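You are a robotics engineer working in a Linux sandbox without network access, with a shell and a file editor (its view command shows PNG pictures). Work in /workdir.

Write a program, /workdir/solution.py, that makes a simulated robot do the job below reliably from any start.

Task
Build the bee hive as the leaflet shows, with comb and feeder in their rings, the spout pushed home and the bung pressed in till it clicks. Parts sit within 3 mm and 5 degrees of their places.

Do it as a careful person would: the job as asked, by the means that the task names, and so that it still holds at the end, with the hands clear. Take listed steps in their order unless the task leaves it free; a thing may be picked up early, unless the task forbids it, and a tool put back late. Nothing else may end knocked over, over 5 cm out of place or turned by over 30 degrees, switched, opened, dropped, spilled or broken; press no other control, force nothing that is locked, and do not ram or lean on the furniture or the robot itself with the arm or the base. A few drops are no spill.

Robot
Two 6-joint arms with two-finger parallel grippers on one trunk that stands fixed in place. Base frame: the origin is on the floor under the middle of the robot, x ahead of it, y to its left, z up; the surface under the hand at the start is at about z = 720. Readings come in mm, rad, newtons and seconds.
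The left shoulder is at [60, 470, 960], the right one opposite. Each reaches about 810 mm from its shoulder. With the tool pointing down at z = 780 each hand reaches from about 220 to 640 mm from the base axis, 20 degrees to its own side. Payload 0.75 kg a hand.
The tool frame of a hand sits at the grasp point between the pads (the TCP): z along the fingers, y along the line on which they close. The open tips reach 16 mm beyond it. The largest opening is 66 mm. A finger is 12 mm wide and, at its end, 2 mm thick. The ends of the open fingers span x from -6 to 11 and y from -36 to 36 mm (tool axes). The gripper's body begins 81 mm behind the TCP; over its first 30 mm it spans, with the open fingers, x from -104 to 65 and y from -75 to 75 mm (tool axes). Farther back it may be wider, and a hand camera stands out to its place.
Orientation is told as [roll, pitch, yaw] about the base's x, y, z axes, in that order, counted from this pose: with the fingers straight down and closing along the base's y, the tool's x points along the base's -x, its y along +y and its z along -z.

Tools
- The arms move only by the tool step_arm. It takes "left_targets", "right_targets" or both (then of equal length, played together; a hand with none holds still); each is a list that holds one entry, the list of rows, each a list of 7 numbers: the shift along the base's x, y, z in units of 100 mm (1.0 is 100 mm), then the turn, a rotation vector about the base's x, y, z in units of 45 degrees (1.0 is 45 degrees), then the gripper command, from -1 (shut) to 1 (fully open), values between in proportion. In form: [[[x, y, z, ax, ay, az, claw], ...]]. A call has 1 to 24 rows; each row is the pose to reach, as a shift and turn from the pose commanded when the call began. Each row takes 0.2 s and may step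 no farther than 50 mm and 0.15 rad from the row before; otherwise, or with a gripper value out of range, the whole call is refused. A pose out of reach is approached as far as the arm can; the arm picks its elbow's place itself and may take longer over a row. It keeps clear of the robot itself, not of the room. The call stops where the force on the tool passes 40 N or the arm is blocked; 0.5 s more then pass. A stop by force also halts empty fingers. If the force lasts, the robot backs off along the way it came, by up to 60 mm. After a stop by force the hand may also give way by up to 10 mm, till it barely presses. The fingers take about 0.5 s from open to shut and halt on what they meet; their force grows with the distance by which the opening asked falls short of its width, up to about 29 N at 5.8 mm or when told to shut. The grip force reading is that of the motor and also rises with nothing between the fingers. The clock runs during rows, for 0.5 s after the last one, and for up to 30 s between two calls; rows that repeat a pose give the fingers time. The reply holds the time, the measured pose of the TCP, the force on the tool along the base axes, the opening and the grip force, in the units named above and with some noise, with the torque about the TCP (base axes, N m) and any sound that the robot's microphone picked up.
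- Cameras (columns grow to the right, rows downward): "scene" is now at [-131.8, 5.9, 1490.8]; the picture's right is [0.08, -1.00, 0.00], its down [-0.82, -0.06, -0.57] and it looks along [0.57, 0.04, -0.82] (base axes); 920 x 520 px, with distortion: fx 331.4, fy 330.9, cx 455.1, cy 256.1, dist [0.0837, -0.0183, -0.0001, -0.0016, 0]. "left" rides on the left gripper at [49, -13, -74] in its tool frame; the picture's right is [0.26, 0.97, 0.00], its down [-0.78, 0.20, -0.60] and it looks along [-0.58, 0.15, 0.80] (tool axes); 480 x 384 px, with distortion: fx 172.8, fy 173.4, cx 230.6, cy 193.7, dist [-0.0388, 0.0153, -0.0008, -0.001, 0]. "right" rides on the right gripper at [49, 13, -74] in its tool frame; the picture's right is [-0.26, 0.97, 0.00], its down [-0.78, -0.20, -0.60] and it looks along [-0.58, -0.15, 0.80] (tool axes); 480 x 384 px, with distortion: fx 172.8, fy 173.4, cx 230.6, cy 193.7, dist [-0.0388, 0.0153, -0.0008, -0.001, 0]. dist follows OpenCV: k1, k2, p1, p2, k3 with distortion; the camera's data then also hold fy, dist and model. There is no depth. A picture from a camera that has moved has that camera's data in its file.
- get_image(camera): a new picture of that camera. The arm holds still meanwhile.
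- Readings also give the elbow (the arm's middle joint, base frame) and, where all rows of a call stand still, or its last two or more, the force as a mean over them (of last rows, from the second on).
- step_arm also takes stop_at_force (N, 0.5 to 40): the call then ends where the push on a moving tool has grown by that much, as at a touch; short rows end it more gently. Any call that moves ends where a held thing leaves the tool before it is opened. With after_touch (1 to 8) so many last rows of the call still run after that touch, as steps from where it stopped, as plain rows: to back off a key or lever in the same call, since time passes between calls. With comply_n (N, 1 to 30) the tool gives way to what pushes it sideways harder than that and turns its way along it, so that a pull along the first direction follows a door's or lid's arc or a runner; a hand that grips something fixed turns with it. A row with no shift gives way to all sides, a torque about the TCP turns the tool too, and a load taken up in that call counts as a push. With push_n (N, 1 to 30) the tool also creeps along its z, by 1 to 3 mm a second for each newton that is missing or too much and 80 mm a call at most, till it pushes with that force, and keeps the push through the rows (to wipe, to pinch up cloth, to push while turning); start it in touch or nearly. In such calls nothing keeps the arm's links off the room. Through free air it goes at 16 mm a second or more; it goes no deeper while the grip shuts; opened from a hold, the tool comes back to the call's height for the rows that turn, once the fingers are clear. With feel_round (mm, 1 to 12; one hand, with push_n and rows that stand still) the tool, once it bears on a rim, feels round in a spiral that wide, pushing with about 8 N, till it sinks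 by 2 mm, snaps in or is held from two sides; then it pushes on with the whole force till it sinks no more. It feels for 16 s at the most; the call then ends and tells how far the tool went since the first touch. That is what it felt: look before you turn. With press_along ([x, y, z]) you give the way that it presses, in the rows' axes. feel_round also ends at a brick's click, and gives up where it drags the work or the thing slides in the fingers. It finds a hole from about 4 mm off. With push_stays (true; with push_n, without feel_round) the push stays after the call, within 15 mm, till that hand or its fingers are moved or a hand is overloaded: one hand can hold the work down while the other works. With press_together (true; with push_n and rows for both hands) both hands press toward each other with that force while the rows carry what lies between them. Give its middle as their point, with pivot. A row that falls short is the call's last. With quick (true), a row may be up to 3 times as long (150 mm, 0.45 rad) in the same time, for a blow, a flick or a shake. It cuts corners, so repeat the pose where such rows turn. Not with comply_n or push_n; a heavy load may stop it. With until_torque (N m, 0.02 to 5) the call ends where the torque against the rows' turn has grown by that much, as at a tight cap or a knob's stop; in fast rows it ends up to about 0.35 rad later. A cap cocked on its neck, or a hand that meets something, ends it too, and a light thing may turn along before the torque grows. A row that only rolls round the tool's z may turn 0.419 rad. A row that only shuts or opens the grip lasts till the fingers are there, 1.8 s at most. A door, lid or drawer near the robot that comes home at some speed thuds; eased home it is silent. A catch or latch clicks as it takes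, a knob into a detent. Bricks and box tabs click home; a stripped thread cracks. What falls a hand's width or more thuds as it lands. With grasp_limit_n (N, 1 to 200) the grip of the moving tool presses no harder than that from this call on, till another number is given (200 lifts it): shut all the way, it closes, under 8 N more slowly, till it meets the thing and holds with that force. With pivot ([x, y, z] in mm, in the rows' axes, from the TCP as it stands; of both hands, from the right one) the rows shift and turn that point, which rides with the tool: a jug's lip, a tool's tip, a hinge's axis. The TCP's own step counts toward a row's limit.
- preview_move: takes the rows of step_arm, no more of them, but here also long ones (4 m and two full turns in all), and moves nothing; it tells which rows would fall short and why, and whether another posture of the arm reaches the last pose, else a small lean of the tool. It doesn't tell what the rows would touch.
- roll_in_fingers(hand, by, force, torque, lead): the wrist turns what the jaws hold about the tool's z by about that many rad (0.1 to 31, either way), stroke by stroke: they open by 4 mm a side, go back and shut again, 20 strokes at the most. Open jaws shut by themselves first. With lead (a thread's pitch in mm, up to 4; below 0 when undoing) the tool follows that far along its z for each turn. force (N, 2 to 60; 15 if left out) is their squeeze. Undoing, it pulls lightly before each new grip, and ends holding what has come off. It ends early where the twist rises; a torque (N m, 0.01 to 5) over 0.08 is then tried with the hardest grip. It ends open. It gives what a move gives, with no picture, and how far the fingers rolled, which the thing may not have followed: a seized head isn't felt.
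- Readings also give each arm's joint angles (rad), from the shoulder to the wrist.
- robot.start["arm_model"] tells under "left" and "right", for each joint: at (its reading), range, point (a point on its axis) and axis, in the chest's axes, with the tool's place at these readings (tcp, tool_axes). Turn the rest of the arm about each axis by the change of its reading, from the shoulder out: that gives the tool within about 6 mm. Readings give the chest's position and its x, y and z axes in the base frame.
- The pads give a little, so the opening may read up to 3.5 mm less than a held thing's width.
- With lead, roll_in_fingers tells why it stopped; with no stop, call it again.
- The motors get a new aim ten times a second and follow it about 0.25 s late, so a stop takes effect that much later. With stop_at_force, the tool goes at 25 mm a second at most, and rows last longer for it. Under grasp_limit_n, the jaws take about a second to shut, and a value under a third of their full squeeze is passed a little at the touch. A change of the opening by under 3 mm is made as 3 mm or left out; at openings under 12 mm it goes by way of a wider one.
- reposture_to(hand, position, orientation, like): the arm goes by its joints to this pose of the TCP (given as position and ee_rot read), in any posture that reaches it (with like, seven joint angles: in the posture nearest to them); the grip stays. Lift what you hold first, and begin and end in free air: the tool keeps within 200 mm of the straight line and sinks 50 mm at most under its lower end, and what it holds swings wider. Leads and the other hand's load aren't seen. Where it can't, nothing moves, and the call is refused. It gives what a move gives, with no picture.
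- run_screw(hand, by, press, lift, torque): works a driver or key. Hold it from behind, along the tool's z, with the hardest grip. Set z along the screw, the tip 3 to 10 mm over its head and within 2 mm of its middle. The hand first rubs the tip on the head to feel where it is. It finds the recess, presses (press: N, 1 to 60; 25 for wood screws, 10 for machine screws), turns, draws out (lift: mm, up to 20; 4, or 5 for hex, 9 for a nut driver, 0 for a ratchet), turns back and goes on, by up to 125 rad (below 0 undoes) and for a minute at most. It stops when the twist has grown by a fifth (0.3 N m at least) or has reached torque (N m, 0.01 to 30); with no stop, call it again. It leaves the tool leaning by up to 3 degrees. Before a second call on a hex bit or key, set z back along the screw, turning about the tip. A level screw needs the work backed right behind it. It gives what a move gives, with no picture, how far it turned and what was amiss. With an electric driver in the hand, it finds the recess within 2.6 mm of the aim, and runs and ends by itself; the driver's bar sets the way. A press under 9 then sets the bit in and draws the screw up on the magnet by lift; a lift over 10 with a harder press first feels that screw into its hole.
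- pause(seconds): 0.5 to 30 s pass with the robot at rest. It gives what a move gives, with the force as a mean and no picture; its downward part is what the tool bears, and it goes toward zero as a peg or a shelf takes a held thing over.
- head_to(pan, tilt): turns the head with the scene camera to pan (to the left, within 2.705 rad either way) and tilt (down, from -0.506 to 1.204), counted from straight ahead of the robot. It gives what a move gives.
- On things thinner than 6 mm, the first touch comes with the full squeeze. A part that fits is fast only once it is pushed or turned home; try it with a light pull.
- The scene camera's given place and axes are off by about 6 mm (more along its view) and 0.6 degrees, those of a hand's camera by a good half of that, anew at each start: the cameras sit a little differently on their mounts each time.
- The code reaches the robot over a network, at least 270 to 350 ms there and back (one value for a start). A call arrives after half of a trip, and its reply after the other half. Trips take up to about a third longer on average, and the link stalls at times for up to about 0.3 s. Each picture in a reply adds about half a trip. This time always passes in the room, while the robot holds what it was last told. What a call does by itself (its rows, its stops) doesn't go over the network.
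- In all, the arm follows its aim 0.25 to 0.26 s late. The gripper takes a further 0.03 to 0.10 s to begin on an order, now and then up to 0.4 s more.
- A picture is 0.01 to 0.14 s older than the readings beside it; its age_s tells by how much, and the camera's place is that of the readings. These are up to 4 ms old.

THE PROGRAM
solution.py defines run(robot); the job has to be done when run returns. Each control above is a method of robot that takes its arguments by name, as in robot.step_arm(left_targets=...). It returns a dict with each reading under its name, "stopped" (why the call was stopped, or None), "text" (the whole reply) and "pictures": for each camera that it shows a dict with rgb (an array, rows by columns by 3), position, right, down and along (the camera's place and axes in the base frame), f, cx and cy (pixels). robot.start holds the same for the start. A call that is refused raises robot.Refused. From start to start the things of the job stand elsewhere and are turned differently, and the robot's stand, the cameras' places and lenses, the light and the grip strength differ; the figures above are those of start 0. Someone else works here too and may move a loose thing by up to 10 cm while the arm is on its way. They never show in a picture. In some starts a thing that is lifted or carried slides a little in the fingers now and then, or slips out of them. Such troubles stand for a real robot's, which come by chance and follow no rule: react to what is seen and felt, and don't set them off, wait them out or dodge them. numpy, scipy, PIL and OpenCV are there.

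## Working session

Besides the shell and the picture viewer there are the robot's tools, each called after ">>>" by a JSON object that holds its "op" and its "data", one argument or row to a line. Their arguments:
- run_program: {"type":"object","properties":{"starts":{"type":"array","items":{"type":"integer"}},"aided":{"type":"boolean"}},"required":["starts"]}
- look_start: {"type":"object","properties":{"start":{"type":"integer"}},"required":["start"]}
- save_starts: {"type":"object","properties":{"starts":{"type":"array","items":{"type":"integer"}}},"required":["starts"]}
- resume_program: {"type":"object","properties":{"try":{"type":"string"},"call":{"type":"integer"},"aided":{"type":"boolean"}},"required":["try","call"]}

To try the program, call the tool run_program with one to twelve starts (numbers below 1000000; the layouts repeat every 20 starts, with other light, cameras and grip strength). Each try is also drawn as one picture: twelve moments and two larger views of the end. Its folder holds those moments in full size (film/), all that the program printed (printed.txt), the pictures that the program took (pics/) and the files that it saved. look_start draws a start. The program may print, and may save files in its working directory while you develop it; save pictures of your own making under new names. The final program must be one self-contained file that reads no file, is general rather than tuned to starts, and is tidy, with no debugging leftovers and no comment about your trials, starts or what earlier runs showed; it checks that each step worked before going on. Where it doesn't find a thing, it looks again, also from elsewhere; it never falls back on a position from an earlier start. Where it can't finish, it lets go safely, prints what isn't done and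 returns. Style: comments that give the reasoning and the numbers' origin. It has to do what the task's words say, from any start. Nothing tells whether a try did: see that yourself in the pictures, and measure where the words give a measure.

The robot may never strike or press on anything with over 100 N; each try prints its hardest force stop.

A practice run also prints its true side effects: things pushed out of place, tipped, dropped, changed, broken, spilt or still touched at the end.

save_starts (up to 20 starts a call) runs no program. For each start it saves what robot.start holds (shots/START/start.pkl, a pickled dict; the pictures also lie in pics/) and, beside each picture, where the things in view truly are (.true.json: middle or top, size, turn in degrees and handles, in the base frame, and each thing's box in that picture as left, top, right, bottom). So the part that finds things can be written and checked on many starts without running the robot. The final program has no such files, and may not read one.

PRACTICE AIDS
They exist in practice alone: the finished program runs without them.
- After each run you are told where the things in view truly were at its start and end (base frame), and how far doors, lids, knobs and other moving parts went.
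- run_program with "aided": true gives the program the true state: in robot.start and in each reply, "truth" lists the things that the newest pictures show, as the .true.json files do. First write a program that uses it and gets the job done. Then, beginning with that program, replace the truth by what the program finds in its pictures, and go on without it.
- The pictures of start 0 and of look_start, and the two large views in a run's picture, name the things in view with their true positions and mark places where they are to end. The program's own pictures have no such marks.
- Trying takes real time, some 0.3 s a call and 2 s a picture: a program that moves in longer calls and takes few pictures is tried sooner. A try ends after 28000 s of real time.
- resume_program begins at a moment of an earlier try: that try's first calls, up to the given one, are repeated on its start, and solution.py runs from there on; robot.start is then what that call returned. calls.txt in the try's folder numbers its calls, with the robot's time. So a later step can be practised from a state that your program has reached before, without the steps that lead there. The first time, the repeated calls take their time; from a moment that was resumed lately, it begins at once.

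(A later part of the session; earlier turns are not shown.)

View /workdir/dev/v.png

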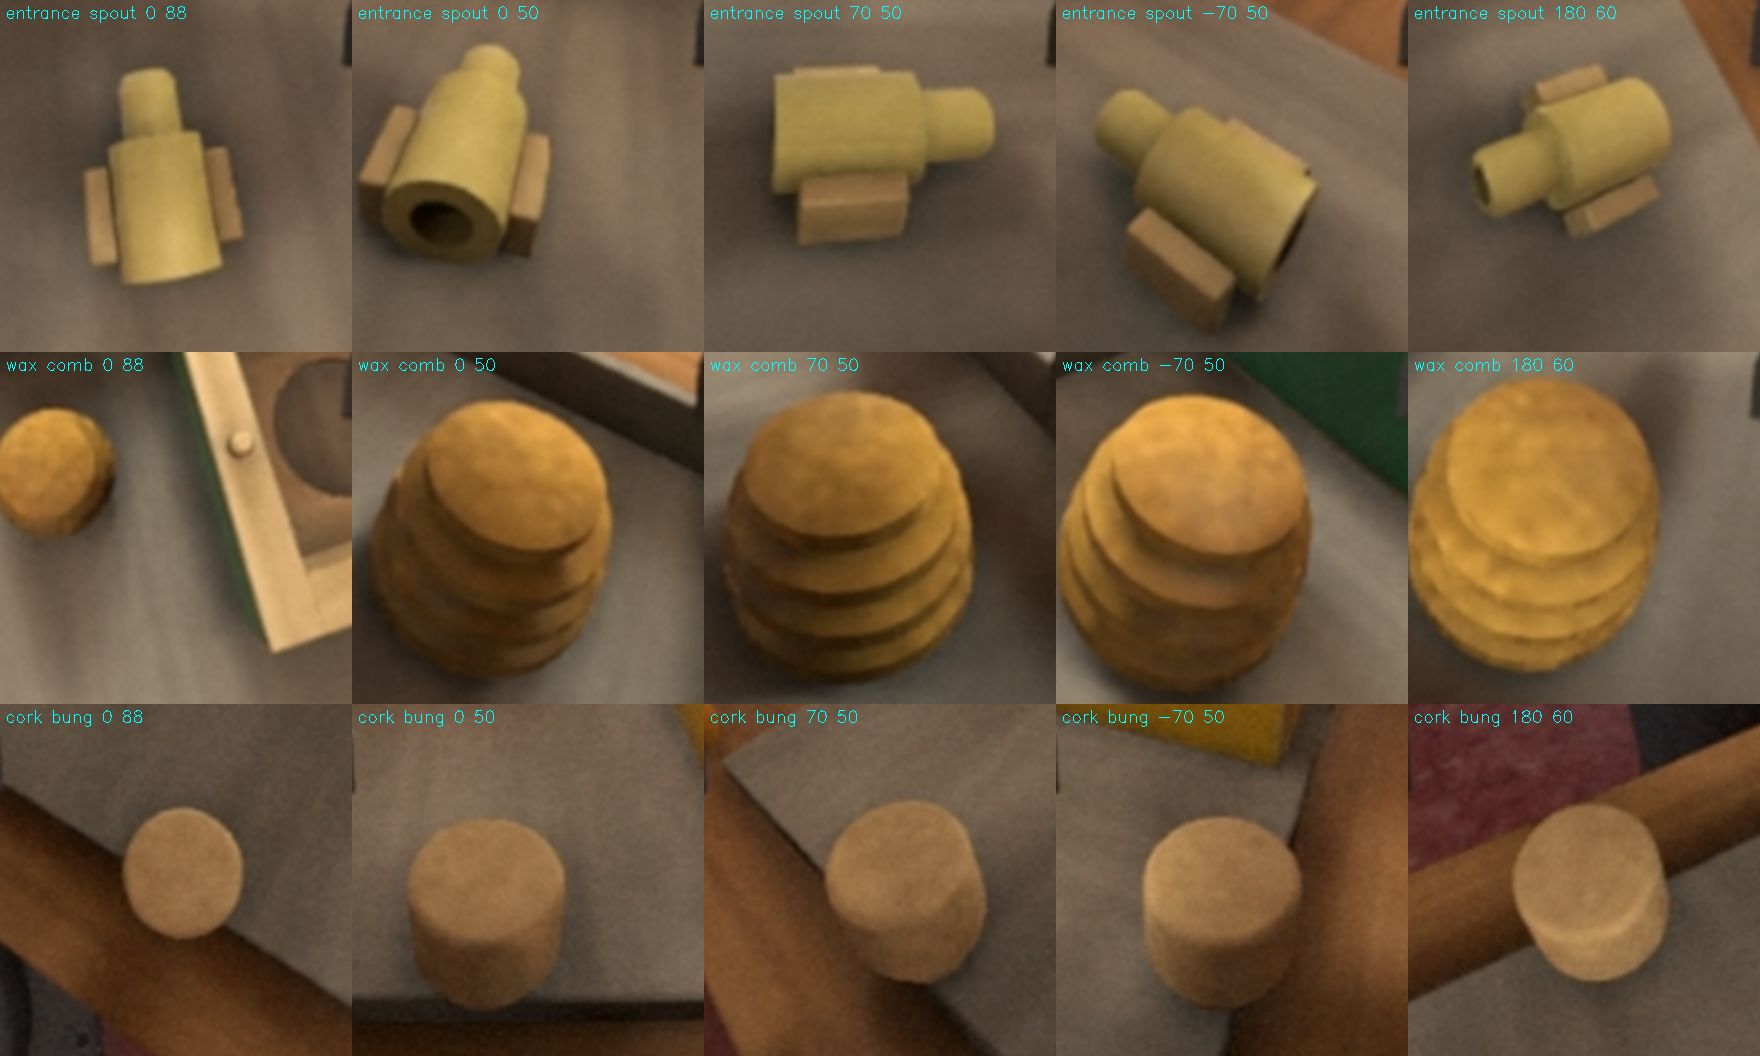

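View /workdir/dev/v2.png

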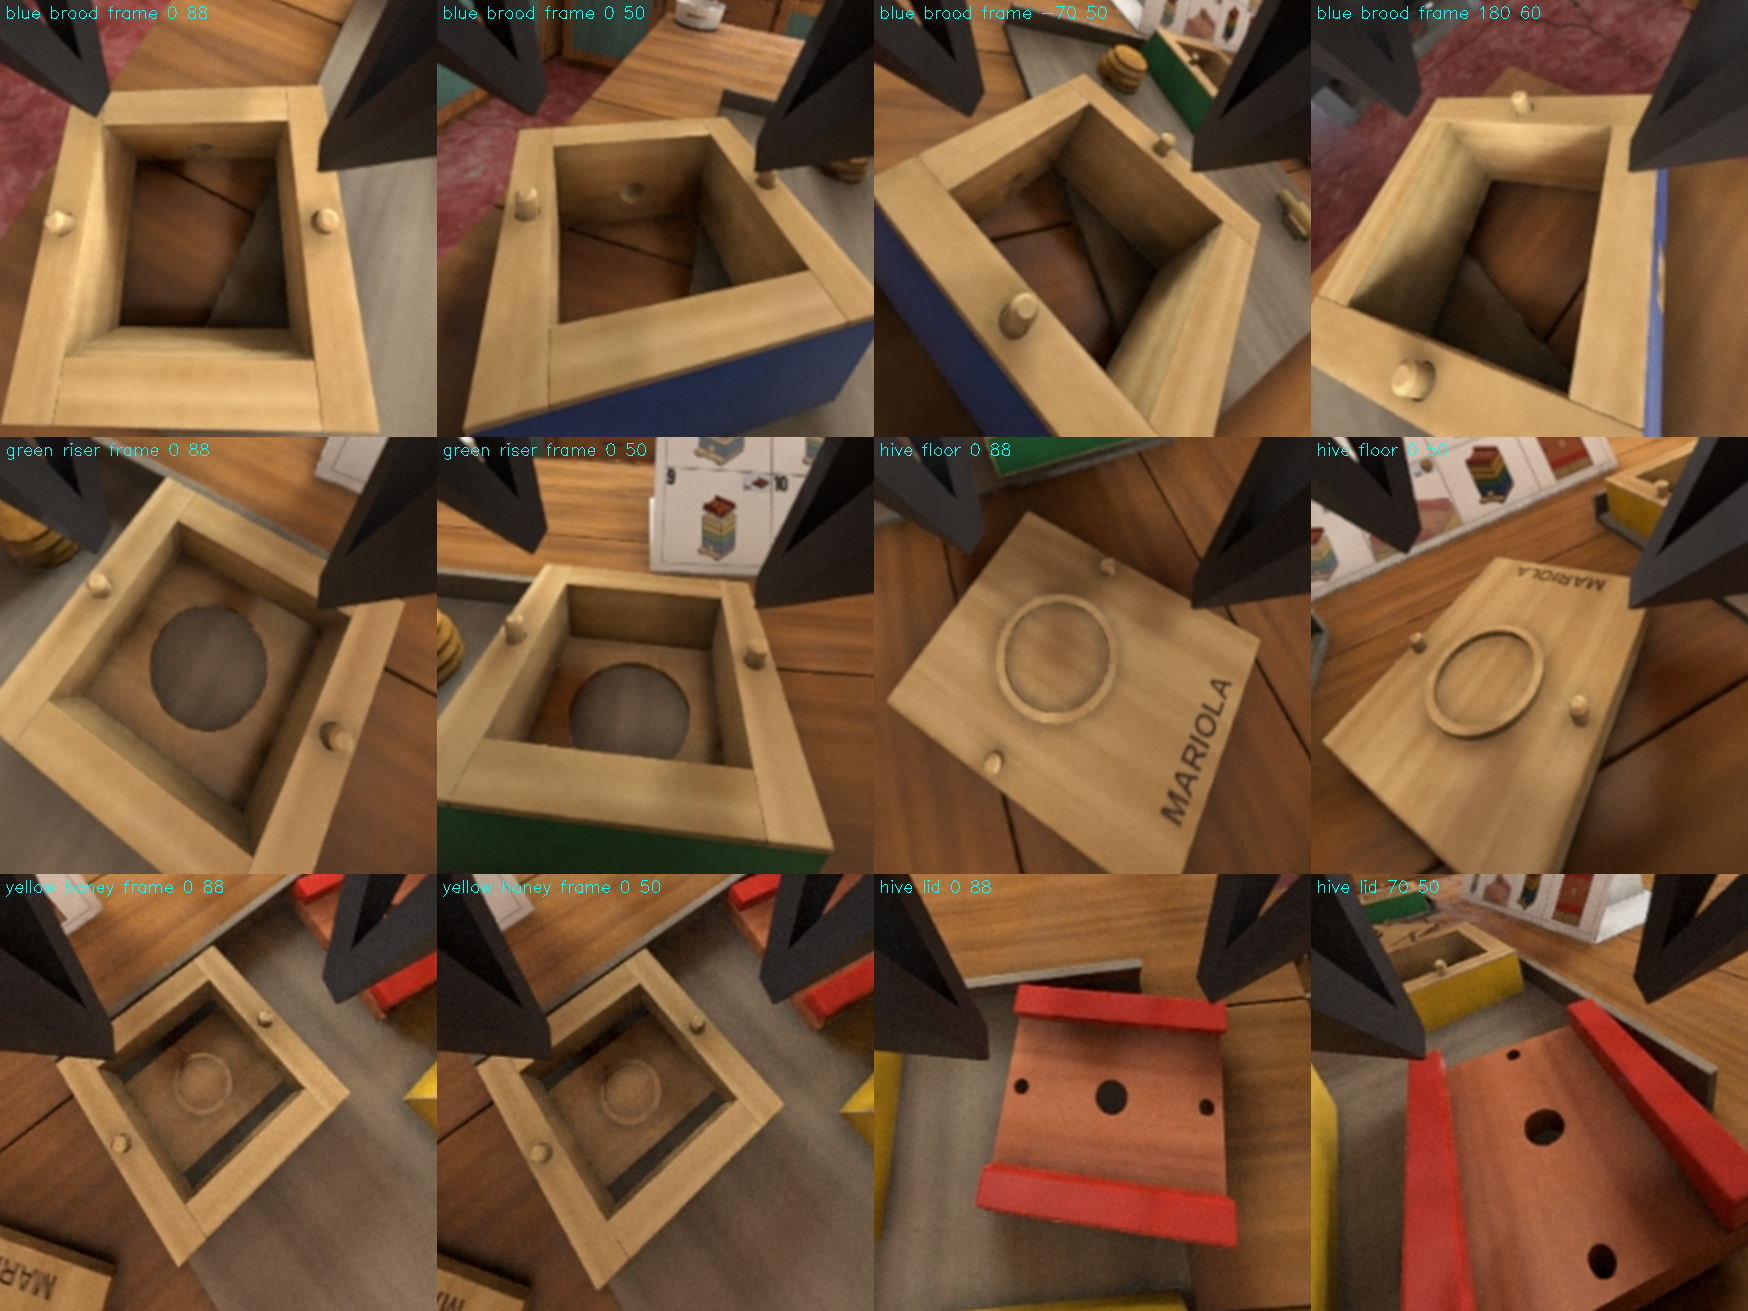

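```bash
cd /workdir; cat > dev/vis0.py <<'E'
from kin import *
def T_of(R,p): T=np.eye(4); T[:3,:3]=R; T[:3,3]=p; return T
def inv(T): return T_of(T[:3,:3].T,-T[:3,:3].T@T[:3,3])
def xf(T,P): return P@T[:3,:3].T+T[:3,3]
class View:
    def __init__(s,pic):
        s.rgb=pic['rgb']; s.K=(pic['f'],pic['fy'],pic['cx'],pic['cy']); s.d=np.array(pic['dist'])
        R=np.array([pic['right'],pic['down'],pic['along']]).T; u,_,v=np.linalg.svd(R)
        s.T=T_of(u@v,pic['position']); s.h,s.w=s.rgb.shape[:2]
        s.img=s.rgb.astype(np.float32)
        s._m=None
    def px(s,P):
        z=np.maximum(P[...,2],1.); x=P[...,0]/z; y=P[...,1]/z; r=np.minimum(x*x+y*y,4); k1,k2,p1,p2,_=s.d
        g=1+k1*r+k2*r*r
        return np.stack([s.K[0]*(x*g+2*p1*x*y+p2*(r+2*x*x))+s.K[2],s.K[1]*(y*g+p1*(r+2*y*y)+2*p2*x*y)+s.K[3]],-1)
    def ray(s,uv):
        K=np.array([[s.K[0],0,s.K[2]],[0,s.K[1],s.K[3]],[0,0,1]])
        n=cv2.undistortPointsIter(np.array(uv,float).reshape(-1,1,2),K,s.d,None,None,(3,30,1e-9)).reshape(-1,2)
        return np.c_[n,np.ones(len(n))]
    def maps(s):
        if s._m is None:
            L=cv2.GaussianBlur(np.log(s.img+12),(0,0),1.0)
            gx=cv2.Sobel(L,cv2.CV_32F,1,0)/8; gy=cv2.Sobel(L,cv2.CV_32F,0,1)/8
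            a,b,c=(gx*gx).sum(2),(gx*gy).sum(2),(gy*gy).sum(2); M=[]
            for k in range(12):
                co,si=np.cos(k*np.pi/12),np.sin(k*np.pi/12)
                n=np.sqrt(np.maximum(a*co*co+2*b*co*si+c*si*si,0)); t=np.sqrt(np.maximum(a+c-n*n,0))
                e=np.maximum(n-2*t,0); M.append(cv2.GaussianBlur(e/(e+.05),(0,0),1.2))
            s._m=np.array(M)
        return s._m
    def at(s,uv):
        uv=uv.astype(np.float32); sh=uv.shape[:-1]; u=uv.reshape(sh[0],-1,2)
        return cv2.remap(s.img,u[...,0],u[...,1],cv2.INTER_CUBIC,borderMode=cv2.BORDER_REPLICATE).reshape(*sh,3)
def seg(a,b,step=4,m=2):
    a=np.array(a,float);b=np.array(b,float);L=np.linalg.norm(b-a);n=max(1,int((L-2*m)/step)+1)
    t=np.linspace(m,L-m,n)/L if n>1 else np.array([.5])
    return np.c_[a+t[:,None]*(b-a),np.tile((b-a)/L,(n,1))]
def rect(x0,x1,y0,y1,z,**k):
    c=[(x0,y0,z),(x1,y0,z),(x1,y1,z),(x0,y1,z)]
    return np.vstack([seg(c[i],c[(i+1)%4],**k) for i in range(4)])
def circle(c,r,n=24):
    a=np.arange(n)*2*np.pi/n
    return np.c_[np.array(c)+r*np.c_[np.cos(a),np.sin(a),0*a],-np.sin(a),np.cos(a),0*a]
def hidden(P,eye,boxes):
    out=np.zeros(len(P),bool); d=eye-P; d=d/np.linalg.norm(d,axis=1,keepdims=True); d[np.abs(d)<1e-9]=1e-9
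    for lo,hi in boxes:
        t1=(np.array(lo)+.4-P)/d; t2=(np.array(hi)-.4-P)/d
        a=np.minimum(t1,t2).max(1); b=np.maximum(t1,t2).min(1)
        out|=(b>a)&(b>0)
    return out
def normals(v,T,E):
    uv=v.px(xf(T,E[:,:3])); t=v.px(xf(T,E[:,:3]+.2*E[:,3:]))-uv; t/=np.linalg.norm(t,axis=1,keepdims=True)+1e-12
    return uv,np.c_[-t[:,1],t[:,0]]
def coarse(v,T,E,boxes,rng=26):
    M=v.maps(); E=E[~hidden(E[:,:3],inv(T)[:3,3],boxes)]; best=(-1,)
    g=np.arange(-rng,rng+1,2); d=unit(T[:3,3])
    for roll in (-6,-3,0,3,6):
        for sc in (.9,.95,1,1.05,1.1):
            T2=T_of(rot(d*np.radians(roll))@T[:3,:3],T[:3,3]*sc); uv,n=normals(v,T2,E)
            k=np.round(np.arctan2(n[:,1],n[:,0])/np.pi*12).astype(int)%12
            x=np.clip(np.round(uv[:,0,None,None]+g[None,None,:]).astype(int),0,v.w-1); y=np.clip(np.round(uv[:,1,None,None]+g[None,:,None]).astype(int),0,v.h-1)
            S=M[k[:,None,None],y,x].mean(0); i,j=np.unravel_index(S.argmax(),S.shape)
            if S[i,j]>best[0]: best=(S[i,j],T2,g[j],g[i])
    _,T2,dx,dy=best; a=unit(T2[:3,3]); b=unit(v.ray(v.px(T2[:3,3])+[dx,dy])[0])
    return T_of(rot(np.cross(a,b)),0)@T2,best[0]
def measure(v,uv,n,rng):
    s=np.arange(-rng-1,rng+1.01,.5); t=np.c_[n[:,1],-n[:,0]]
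    pr=np.mean([v.at(uv[:,None]+o*t[:,None]+s[None,:,None]*n[:,None]) for o in (-1,0,1)],0)
    g=np.linalg.norm(pr[:,2:]-pr[:,:-2],axis=2); s=s[1:-1]
    pk=(g[:,1:-1]>=g[:,:-2])&(g[:,1:-1]>g[:,2:])
    sc=np.where(pk,np.sqrt(g[:,1:-1])*np.exp(-.5*(s[1:-1]/(.7*rng))**2),0); i=sc.argmax(1)+1; r=np.arange(len(i))
    a,b,c=g[r,i-1],g[r,i],g[r,i+1]; off=s[i]+.25*(a-c)/np.minimum(a-2*b+c,-1e-6)
    ok=(sc.max(1)>0)&(b>3)&(uv[:,0]>2)&(uv[:,0]<v.w-3)&(uv[:,1]>2)&(uv[:,1]<v.h-3)
    return off,np.where(ok,b/(b+8),0)
def refine(v,T,E,boxes,rngs=(6,4,3,2,2,1.5,1.5)):
    for rng in rngs:
        F=E[~hidden(E[:,:3],inv(T)[:3,3],boxes)]; uv,n=normals(v,T,F); off,w=measure(v,uv,n,rng)
        J=np.stack([((v.px(xf(T@T_of(rot(e[3:]*1e-3),e[:3]*.1),F[:,:3]))-uv)*n).sum(1) for e in np.eye(6)],1)/np.r_[[.1]*3,[1e-3]*3]
        x=np.zeros(6)
        for it in range(5):
            r=off-J@x; W=w/(1+(r/(.2*rng))**2)**2
            x=np.linalg.solve(J.T@(J*W[:,None])+np.diag([1e-3]*3+[10]*3),J.T@(W*off))
        T=T@T_of(rot(x[3:]),x[:3])
    r=off-J@x; inl=(w>0)&(np.abs(r)<.7)
    return T,inl.mean(),np.sqrt((r[inl]**2).mean())
def ortho(v,T,o,ax,ay,wx,wy,s=6):
    gx,gy=np.meshgrid(np.arange(-wx,wx,1/s),np.arange(wy,-wy,-1/s))
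    P=np.array(o)+gx[...,None]*np.array(ax)+gy[...,None]*np.array(ay)
    return np.clip(v.at(v.px(xf(T,P))),0,255).astype(np.uint8)[:,:,::-1].copy()
def draw(v,T,E,boxes,s=2):
    im=cv2.resize(v.rgb[:,:,::-1],None,fx=s,fy=s,interpolation=cv2.INTER_CUBIC)
    for u in v.px(xf(T,E[~hidden(E[:,:3],inv(T)[:3,3],boxes),:3])): cv2.circle(im,tuple(int(round(a*8)) for a in (u+.5)*s-.5),8,(0,255,0),-1,cv2.LINE_AA,3)
    return im
def frame_model(h,inner=42.5):
    E=np.vstack([rect(-62.5,62.5,-62.5,62.5,h),rect(-inner,inner,-inner,inner,h)])
    B=[((-62.5,-62.5,0),(-inner,62.5,h)),((inner,-62.5,0),(62.5,62.5,h)),((-62.5,-62.5,0),(62.5,-inner,h)),((-62.5,inner,0),(62.5,62.5,h))]
    return E,B
E
cat > dev/g1.py <<'E'
from vis0 import *
from show import *
np.set_printoptions(precision=2,suppress=True,linewidth=150)
L=load('004'); ims=[]; out={}
H={'blue':60,'gree':45,'yell':40}
tr={'blue':(426,515,727,117),'gree':(565,257,728,-92),'yell':(556,-146,728,-89),'hive f':(509,53,720,38),'hive l':(558,-346,728,-101)}
for i,e in enumerate(L):
    k=e['tag'][:4]
    if k=='hive': k=e['tag'][:6]
    if k not in tr: continue
    if k in H: E,B=frame_model(H[k])
    elif k=='hive f': E,B=rect(-62.5,62.5,-77.5,77.5,26),[]
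    else: E,B=np.vstack([rect(-62.5,62.5,42.5,62.5,32),rect(-62.5,62.5,-62.5,-42.5,32)]),[]
    v=View(e['pic']); W=T_of(Rz(tr[k][3]),tr[k][:3]); T0=inv(v.T)@W
    T,sc=coarse(v,T0,E,B); T,inl,rms=refine(v,T,E,B); out[i]=T
    C=W@inv(T)
    print(i,e['tag'],'%.2f %.2f %.2f'%(sc,inl,rms),C[:3,3]-v.T[:3,3],np.degrees(rotvec(C[:3,:3]@v.T[:3,:3].T)))
    if e['tag'].endswith('88') or e['tag'].endswith(' 0 50'):
        z={'hive f':26,'hive l':32}.get(k) or H[k]
        o=ortho(v,T,(0,0,z),(1,0,0),(0,1,0),82,82,2.2); cv2.putText(o,str(i),(5,20),0,.6,(0,255,255),1); ims.append(o)
grid(ims,5); pickle.dump(out,open('g1.pkl','wb'))
E
cd dev; python3 g1.py
```

```text
22 blue brood frame 0 88 0.44 0.64 0.28 [ -2.06 -17.21  12.4 ] [ 7.66 -3.12  3.77]
23 blue brood frame 0 50 0.48 0.62 0.32 [ -0.1  -11.64  -3.16] [ 3.88 -0.57  2.56]
24 blue brood frame 70 50 0.42 0.58 0.27 [  5.55 -11.5    1.57] [0.46 2.58 1.77]
25 blue brood frame -70 50 0.42 0.51 0.28 [-6.3  -3.12  2.24] [-0.44 -0.42  0.35]
26 blue brood frame 180 60 0.42 0.48 0.33 [-4.83 -5.22 -5.55] [ 4.91 -2.55  4.02]
27 green riser frame 0 88 0.43 0.53 0.26 [-5.7  11.05 -1.25] [-5.5  -3.33  3.78]
28 green riser frame 0 50 0.56 0.71 0.28 [3.08 7.88 4.11] [-6.59  2.65  0.25]
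29 green riser frame 70 50 0.45 0.59 0.26 [ 1.16 -1.13 -5.1 ] [-2.14 -1.78  1.74]
30 green riser frame -70 50 0.53 0.52 0.21 [ -2.78  -7.13 -10.18] [-1.31  0.31  2.74]
31 hive floor 0 88 0.57 0.94 0.12 [ 0.4  -5.57 -2.47] [-1.23 -0.59  3.17]
32 hive floor 0 50 0.51 0.79 0.23 [ 7.61  1.73 10.21] [-6.32  4.25  2.17]
33 hive floor -70 50 0.57 0.78 0.26 [ -1.08 -13.     0.77] [0.56 1.29 3.18]
43 yellow honey frame 0 88 0.63 0.60 0.10 [ 3.04 -3.01  3.09] [0.96 0.56 0.55]
44 yellow honey frame 0 50 0.64 0.60 0.15 [ 2.72 -3.57 -0.92] [0.63 1.39 0.47]
45 yellow honey frame 70 50 0.64 0.59 0.14 [ 2.98 -2.23 -1.2 ] [0.28 1.44 0.51]
46 yellow honey frame -70 50 0.63 0.68 0.25 [ 2.71 -3.02 -1.34] [0.47 1.39 0.49]
47 hive lid 0 88 0.53 0.88 0.20 [-30.78  -1.02   8.37] [-0.1  -7.48  0.33]
48 hive lid 0 50 0.58 0.86 0.23 [-18.86   6.     3.98] [-0.5  -5.96 -0.71]
49 hive lid 70 50 0.52 0.81 0.24 [-13.17  -2.84   5.26] [ 0.78 -4.2   0.23]
50 hive lid -70 50 0.50 0.66 0.24 [ 8.95 -3.5   8.8 ] [ 0.37  4.51 -0.98]
51 hive lid 180 60 0.49 0.70 0.21 [ 22.58  -7.03 -11.83] [2.57 9.02 0.47]
```

View /workdir/dev/v.png

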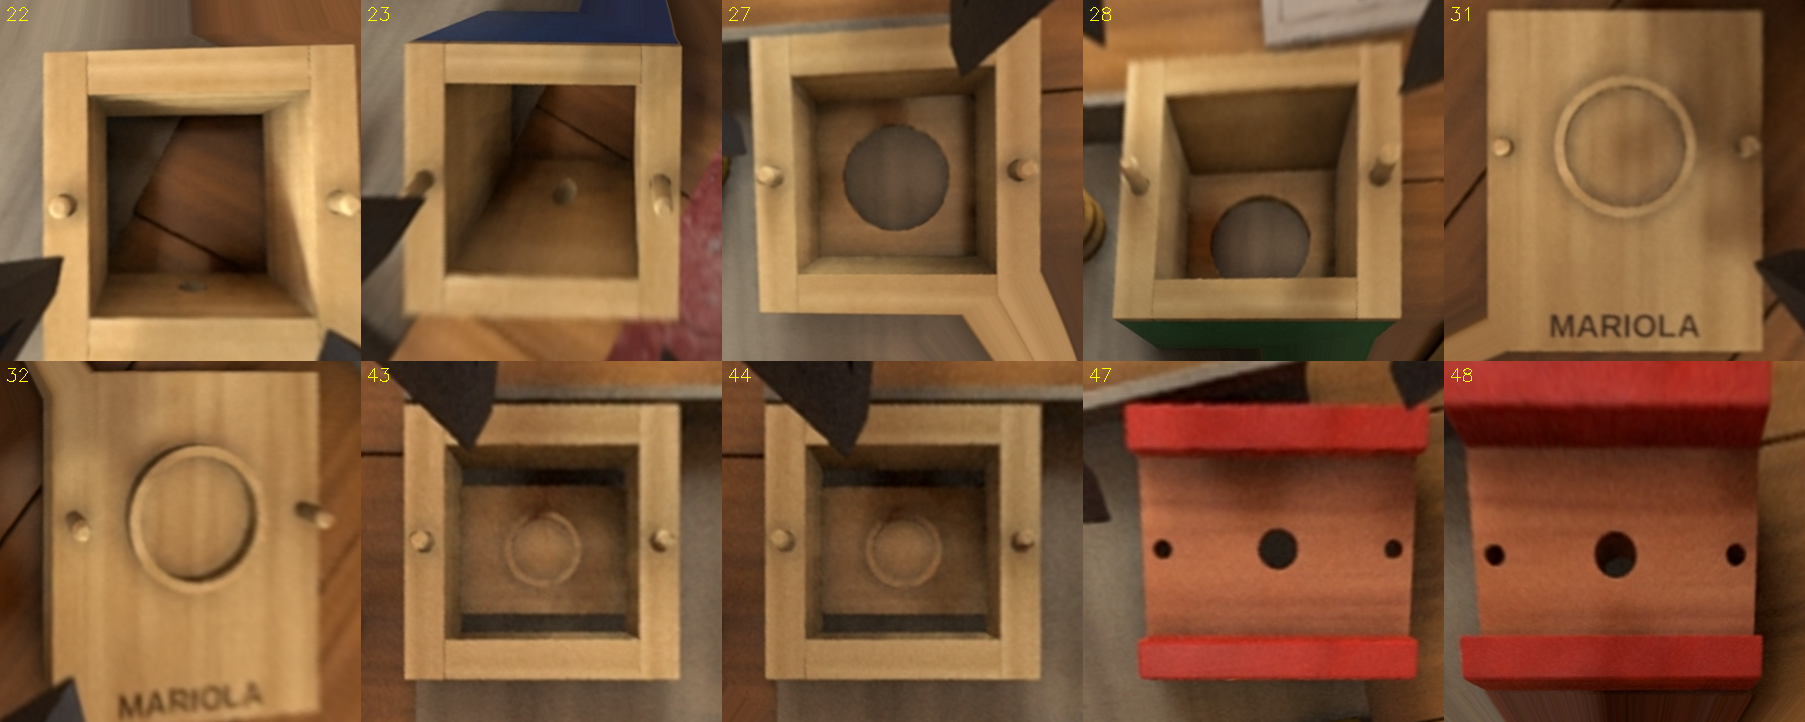

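```bash
cd /workdir/dev; cat > g2.py <<'E'
from vis0 import *
from show import *
from scipy.optimize import least_squares
np.set_printoptions(precision=2,suppress=True,linewidth=150)
L=load('004')
def vis_cyl_edges(c,r,z0,z1,eye,n=3):
    d=eye[:2]-np.array(c); D=np.linalg.norm(d)
    if D<r*1.5: return np.zeros((0,6))
    a=np.arctan2(d[1],d[0]); b=np.arccos(r/D)
    return np.array([[c[0]+r*np.cos(a+s*b),c[1]+r*np.sin(a+s*b),z,0,0,1] for s in(-1,1) for z in np.linspace(z0,z1,n)])
def walls(i,h): return [((-62.5,-62.5,0),(-i,62.5,h)),((i,-62.5,0),(62.5,62.5,h)),((-62.5,-62.5,0),(62.5,-i,h)),((-62.5,i,0),(62.5,62.5,h))]
def R4(a,b,z,n=20):
    c=np.array([(-a,-b,z),(a,-b,z),(a,b,z),(-a,b,z)],float); t=(np.arange(n)+.5)/n
    return np.vstack([np.c_[c[i]+t[:,None]*(c[(i+1)%4]-c[i]),np.tile(unit(c[(i+1)%4]-c[i]),(n,1))] for i in range(4)])
def bundle(views,Ts,model,par,free,rngs=(4,3,2,2,1.5,1.5,1.5)):
    for rng in rngs:
        obs=[]
        for v,T in zip(views,Ts):
            eye=inv(T)[:3,3]; E,B=model(par,eye); m=~hidden(E[:,:3],eye,B); uv,n=normals(v,T,E[m]); off,w=measure(v,uv,n,rng)
            obs.append((m,uv+off[:,None]*n,n,np.sqrt(w),eye))
        def un(x):
            p=dict(par); p.update({k:par[k]+x[i] for i,k in enumerate(free)}); x=x[len(free):].reshape(-1,6)
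            return p,[T@T_of(rot(d[3:]/60),d[:3]) for T,d in zip(Ts,x)]
        def f(x):
            p,TT=un(x)
            return np.concatenate([((v.px(xf(T,model(p,eye)[0][m,:3]))-q)*n).sum(1)*w for v,T,(m,q,n,w,eye) in zip(views,TT,obs)]+[x*.02])
        r=least_squares(f,np.zeros(len(free)+6*len(Ts)),loss='cauchy',f_scale=.15*rng,max_nfev=8,diff_step=None)
        par,Ts=un(r.x)
    print({k:round(float(par[k]),2) for k in free},'inl',(np.abs(r.fun)<.5).mean().round(2))
    return par,Ts
def pegs(p,h,eye):
    return [x for s in(-1,1) for x in (vis_cyl_edges((s*p['px'],p.get('py',0)),p['pr'],h+1.5,h+7,eye,4),circle((s*p['px'],p.get('py',0),h+p['ph']),p['pt'],10))]
def frame(p,eye):
    h=p['h']; i=p['i']; E=[R4(62.5,62.5,h),R4(i,i,h),R4(62.5,62.5,0),R4(i,i,p['b'])]+pegs(p,h,eye)
    for sx in(-1,1):
        for sy in (-1,1): E+=[seg((sx*62.5,sy*62.5,0),(sx*62.5,sy*62.5,40),6)]
    if 'cr' in p: E+=[circle((0,0,p['b']),p['cr'],40)]
    if 'rr' in p: E+=[circle((0,0,p['b']+p['rh']),p['rr'],30),circle((0,0,p['b']+p['rh']),p['ri'],30)]+[np.c_[np.linspace(-40,40,15),np.tile([s*p['sl'],p['b'],1,0,0],(15,1))] for s in(-1,1)]
    return np.vstack(E),walls(i,h)
def floor(p,eye):
    h=p['h']; E=[R4(62.5,77.5,h),R4(62.5,77.5,h-p['t']),circle((0,p['py'],h+p['rh']),p['ro'],40),circle((0,p['py'],h+p['rh']),p['ri'],40)]+pegs(p,h,eye)
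    return np.vstack(E),[((-62.5,-77.5,h-p['t']),(62.5,77.5,h))]
def lid(p,eye):
    h=p['h']; w=p['w']; E=[R4(62.5,w/2,32,14)+[0,s*(62.5-w/2),0,0,0,0] for s in(-1,1)]+[R4(62.5,62.5-w,h),R4(62.5,62.5,0),circle((0,0,h),p['cr'],24)]+[circle((s*p['px'],0,h),p['hr'],12) for s in(-1,1)]
    return np.vstack(E),[((-62.5,-62.5,0),(62.5,62.5,h)),((-62.5,-62.5,0),(62.5,-62.5+w,32)),((-62.5,62.5-w,0),(62.5,62.5,32))]
if __name__=='__main__':
    pg=dict(px=53.5,pr=4,ph=11,pt=3)
    jobs=[('blue',[22,23,24,25,26],frame,dict(h=60,i=44.5,b=0,**pg),['i','px','pr','ph','pt','b'],T_of(Rz(117),(426,515,727))),
      ('green',[27,28,29,30],frame,dict(h=45,i=44.5,b=4,cr=30,**pg),['i','px','pr','ph','pt','b','cr'],T_of(Rz(-92),(565,257,728))),
      ('yellow',[43,46],frame,dict(h=40,i=44.5,b=4,rr=21,ri=18.5,rh=3,sl=35,**pg),['i','px','pr','ph','pt','b','rr','ri','sl'],T_of(Rz(-89),(556,-146,728))),
      ('floor',[31,32,33],floor,dict(h=26,t=14,py=15,ro=31,ri=27,rh=4,**pg),['t','py','ro','ri','rh','px','pr','ph','pt'],T_of(Rz(38),(509,53,720))),
      ('lid',[47,48,49,50,51],lid,dict(h=14,w=18,cr=10,px=53.5,hr=4.5),['h','w','cr','px','hr'],T_of(Rz(-101),(558,-346,728)))]
    ims=[];res={}
    for name,idx,model,par,free,W in jobs:
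        views=[View(L[i]['pic']) for i in idx]; Ts=[]
        for v in views:
            T=inv(v.T)@W; E,B=model(par,inv(T)[:3,3]); T,sc=coarse(v,T,E,B); Ts.append(refine(v,T,E,B)[0])
        print(name); par,Ts=bundle(views,Ts,model,par,free)
        for i,v,T in zip(idx,views,Ts):
            C=W@inv(T); res[i]=T
            print('  ',i,C[:3,3]-v.T[:3,3],np.degrees(rotvec(C[:3,:3]@v.T[:3,:3].T)),L[i]['state'][L[i]['cam']+'_joint angles'])
        for k in (0,1): 
            v,T=views[k+(name=='blue')*(1+k)],Ts[k+(name=='blue')*(1+k)]
            ims.append(draw(v,T,*model(par,inv(T)[:3,3]))[:500,200:760])
    grid(ims[::2]+[ims[7]],3); pickle.dump(res,open('g2.pkl','wb'))
E
python3 g2.py
```

```text
blue
{'i': 44.49, 'px': 53.53, 'pr': 4.09, 'ph': 11.03, 'pt': 2.41, 'b': 0.24} inl 0.81
   22 [11.22 -6.48 -1.86] [1.06 4.21 2.45] [-0.161, 0.443, 0.0, 1.67, 0.061, 1.232, -0.03]
   23 [ -1.1 -13.4  -4.3] [ 3.99 -1.06  3.19] [-0.246, 0.005, 0.0, 2.454, 0.644, 0.276, -0.895]
   24 [-6.97 -5.2   2.08] [-3.64 -4.25  0.26] [0.243, 0.332, 0.0, 2.012, -0.639, 0.991, 1.112]
   25 [ -6.55 -13.98   3.22] [5.07 0.2  3.13] [-0.478, 0.466, 0.0, 1.792, 0.564, 1.206, -1.485]
   26 [-2.84 -4.62 -7.73] [ 4.56 -1.76  2.8 ] [-0.23, 0.611, 0.0, 1.466, 0.079, 1.499, 1.738]
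green
{'i': 44.48, 'px': 53.45, 'pr': 4.18, 'ph': 11.19, 'pt': 2.41, 'b': 4.96, 'cr': 29.97} inl 0.91
   27 [-2.9  -6.06 -5.78] [-0.4  -1.16  2.67] [0.309, 1.094, 0.0, 0.517, 0.138, 1.672, 0.511]
   28 [-1.96 -7.23 -4.47] [-2.51 -0.97  1.77] [0.501, 0.487, 0.0, 1.703, -0.415, 0.552, 0.564]
   29 [ 0.07 -3.8  -6.71] [-1.24 -2.23  1.57] [0.616, 1.079, 0.0, 0.613, -0.466, 1.658, 1.314]
   30 [-5.63 -5.16 -4.28] [-0.23 -0.1   2.91] [0.159, 0.703, 0.0, 1.332, 0.604, 1.065, -1.091]
yellow
{'i': 44.34, 'px': 52.84, 'pr': 3.19, 'ph': 9.57, 'pt': 3.42, 'b': 2.08, 'rr': 20.07, 'ri': 20.08, 'sl': 34.37} inl 0.91
   43 [ 3.95 -4.48  3.15] [1.35 0.78 0.53] [0.482, 1.164, 0.0, 0.22, 0.199, 1.827, 0.948]
   46 [ 4.16 -5.69 -1.21] [1.15 1.76 0.55] [0.501, 1.134, 0.0, 0.239, 0.143, 1.813, 0.923]
floor
{'t': 15.07, 'py': 14.97, 'ro': 31.4, 'ri': 27.38, 'rh': 3.06, 'px': 53.16, 'pr': 3.8, 'ph': 11.49, 'pt': 4.09} inl 0.8
   31 [ 0.76 -6.56 -2.6 ] [-0.98 -0.52  3.21] [0.634, 1.051, 0.0, 0.548, 0.178, 1.496, 1.497]
   32 [-4.97 -4.11  0.09] [-4.61  0.27  1.87] [0.981, 0.827, 0.0, 1.08, -0.525, 1.101, 0.473]
   33 [  0.03 -11.85   0.25] [0.22 1.53 2.95] [0.527, 0.71, 0.0, 1.328, 0.613, 0.866, -0.62]
lid
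{'h': 17.04, 'w': 18.87, 'cr': 9.27, 'px': 53.5, 'hr': 4.16} inl 0.81
   47 [ 5.84 -3.36  0.56] [2.18 1.84 0.24] [0.199, 0.941, 0.0, 0.723, 0.094, 1.663, 0.021]
   48 [-4.2  -2.68 -3.21] [ 0.78 -1.94 -0.06] [0.279, 0.354, 0.0, 1.929, -0.265, 0.36, 0.433]
   49 [-0.99  1.42 13.12] [-0.51  0.86 -0.6 ] [0.01, 0.606, 0.0, 1.541, 0.59, 0.958, -1.614]
   50 [0.28 3.51 6.79] [ 0.5   0.39 -0.52] [0.478, 0.738, 0.0, 1.299, -0.513, 1.225, 1.71]
   51 [-0.07 -2.79 -2.72] [0.93 2.71 0.58] [0.279, 1.147, 0.0, 0.234, -0.047, 2.086, -2.379]
```

View /workdir/dev/v.png

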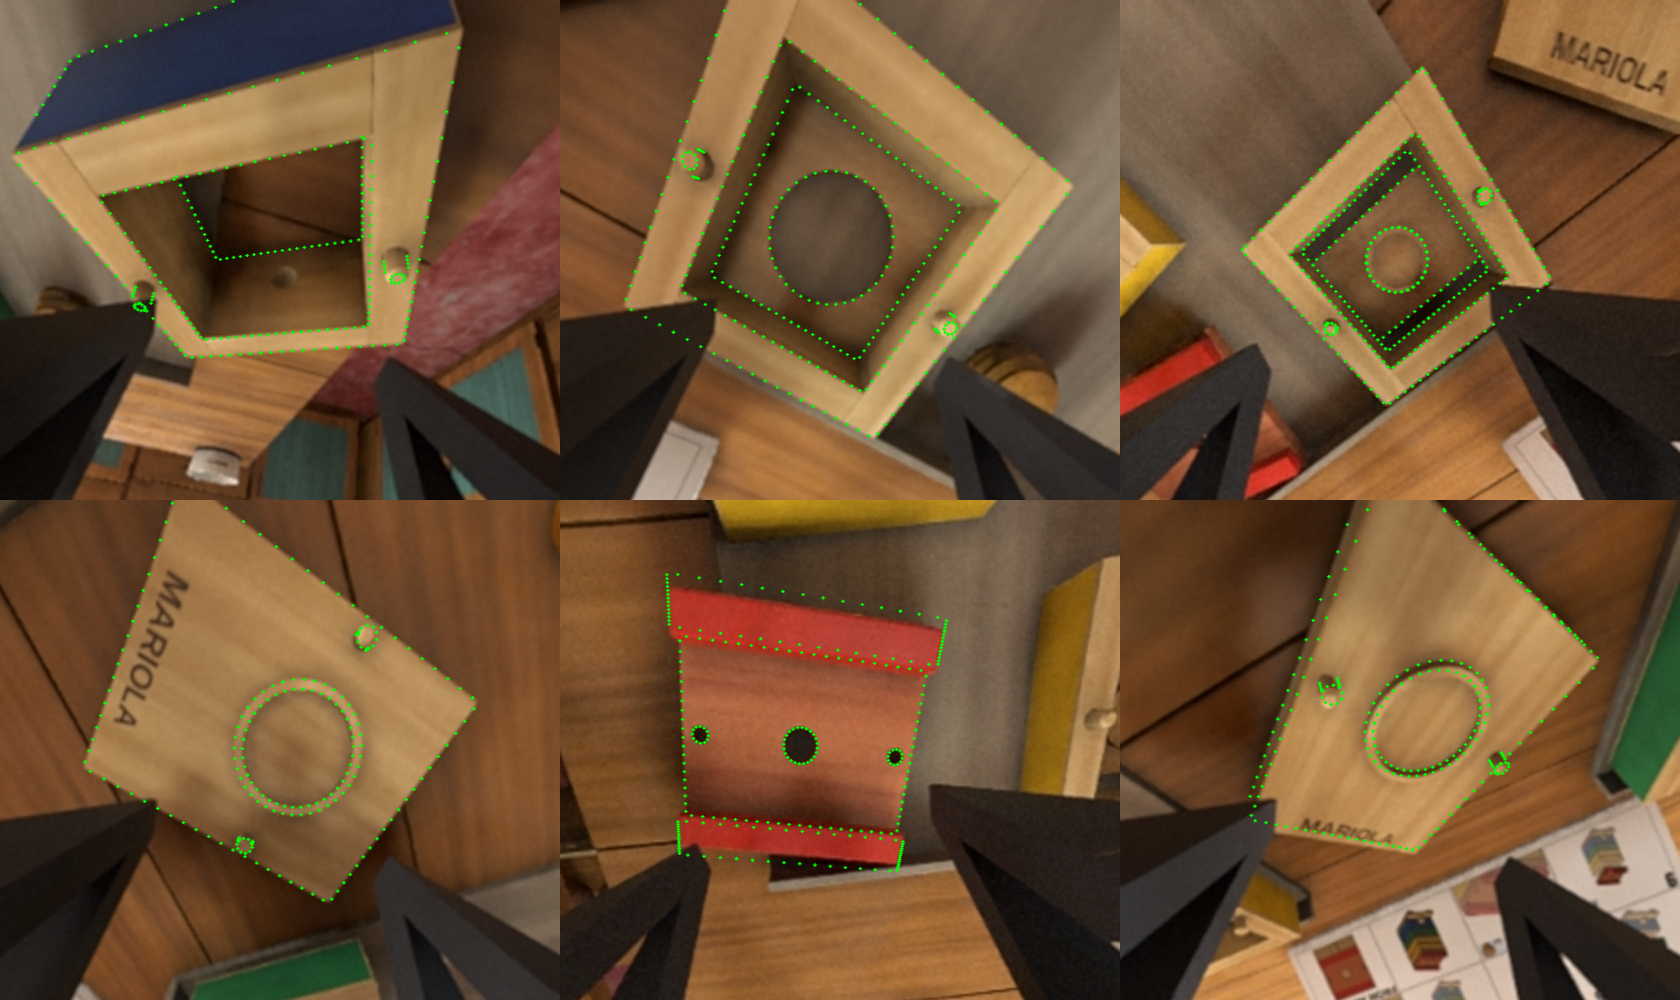

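```bash
cd /workdir; python3 - <<'E'
s=open('dev/bot.py').read()
a=s.index("    def goto("); b=s.index("    def view(")
s=s[:a]+'''    def goto(s,h,p,R,zs=800,**kw):
        p0,Ra=s.pose(h); p=np.array(p,float)
        qa=q6(s.last,h); qb=ik(h,p,R)
        def low(P):
            return min((P[0]+P[1]@v)[2] for v in ([0,36,16],[0,-36,16],[65,75,-81],[65,-75,-81],[-104,75,-81],[-104,-75,-81]))
        for up in (0,.1,.2,.3,.45):
            dense=[fk(h,qa+(qb-qa)*t-np.array([0,up,0,0,-up,0])*min(1,4*t,4-4*t)) for t in np.linspace(0,1,200)]
            zl=min(low(dense[0]),low(dense[-1]),zs)
            if min(low(P) for P in dense[::4])>=zl-2 and min(low(P) for P in dense[50:150:4])>=min(zs,zl+30)-2: break
        dense[-1]=(p,R)
        out=[]; la=(p0,Ra)
        for i,(a,b) in enumerate(dense):
            if i==199 or np.linalg.norm(dense[i+1][0]-la[0])>42 or np.linalg.norm(rotvec(dense[i+1][1]@la[1].T))>.13:
                out.append((a,b)); la=(a,b)
        s.path(h,out,**kw); s.want=(p,R)
        e=np.linalg.norm(s.pose(h)[0]-p)
        if e>25: print('FELL SHORT',h,p,s.pose(h)[0],s.last['text'][:200])
        return s.last
'''+s[b:]
open('dev/bot.py','w').write(s)
E
cat > dev/p3.py <<'E'
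def run(robot):
    b = Bot(robot); rng=np.random.default_rng(1)
    T=truth_of(robot.start)
    b.goto('right',[300,-450,1050],R0); b.goto('left',[300,450,1050],R0)
    for h,names in (('left',['green riser frame','blue brood frame']),('right',['yellow honey frame'])):
        objs=[t for n in names for t in T[n] if t['tilt']==0]
        for t in objs:
            c=np.array(t['centre']); n=0
            while n<14:
                v=b.view(h,c,rng.uniform(170,270),rng.uniform(-180,180),rng.uniform(35,90),pix=(rng.uniform(-.2,.2),-.45),zmin=835)
                if v is None: continue
                R=rot(unit(c-v[0]-v[1]@b.cam[h][0])*rng.uniform(-1,1))@v[1]; p=v[0]+v[1]@b.cam[h][0]-R@b.cam[h][0]; q=ik(h,p,R)
                if q is None or q[2]<.45 or q[4]<.3 or abs(q[3])>1.3 or abs(q[5])>2.8 or q[4]>2.05: continue
                if min((p+R@x)[2] for x in ([0,36,16],[0,-36,16],[65,75,-81],[65,-75,-81],[-104,75,-81],[-104,-75,-81]))<835: continue
                b.goto(h,p,R,zs=840,hold=1); b.snap(h,(t['name'],t['centre'],t['yaw'])); b.log[-1]['want']=b.want; n+=1
        # small steps
        t=objs[0]; c=np.array(t['centre'])
        az=np.degrees(np.arctan2(*(c-SH[h])[[1,0]]))
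        R=Rz(az)@Ry(-10)@R0; p=c+Rz(az)@np.array([-35,0,95.])
        b.goto(h,p,R,zs=840,hold=1); cum=np.zeros(3)
        for ax in range(3):
            for d in (0,2,2,2,2,4,-2,-2,-2,-2,-2,-2,-4,4):
                row=[0.]*6+[1.]; row[ax]=d/100; cum[ax]+=d
                b.last=robot.step_arm(**{h+'_targets':[[row]]})
                print(h,cum,np.round(b.pose(h)[0]-p,1),b.last[h+'_wrist_force'],b.last[h+'_joint angles'])
                if ax!=1: b.snap(h,(t['name'],t['centre'],t['yaw'])); b.log[-1]['small']=cum.copy()
        b.goto(h,[300,450 if h=='left' else -450,1050],R0)
    b.save()
E
cat dev/kin.py dev/bot.py dev/p3.py > solution.py
```

```text
(no output)
```

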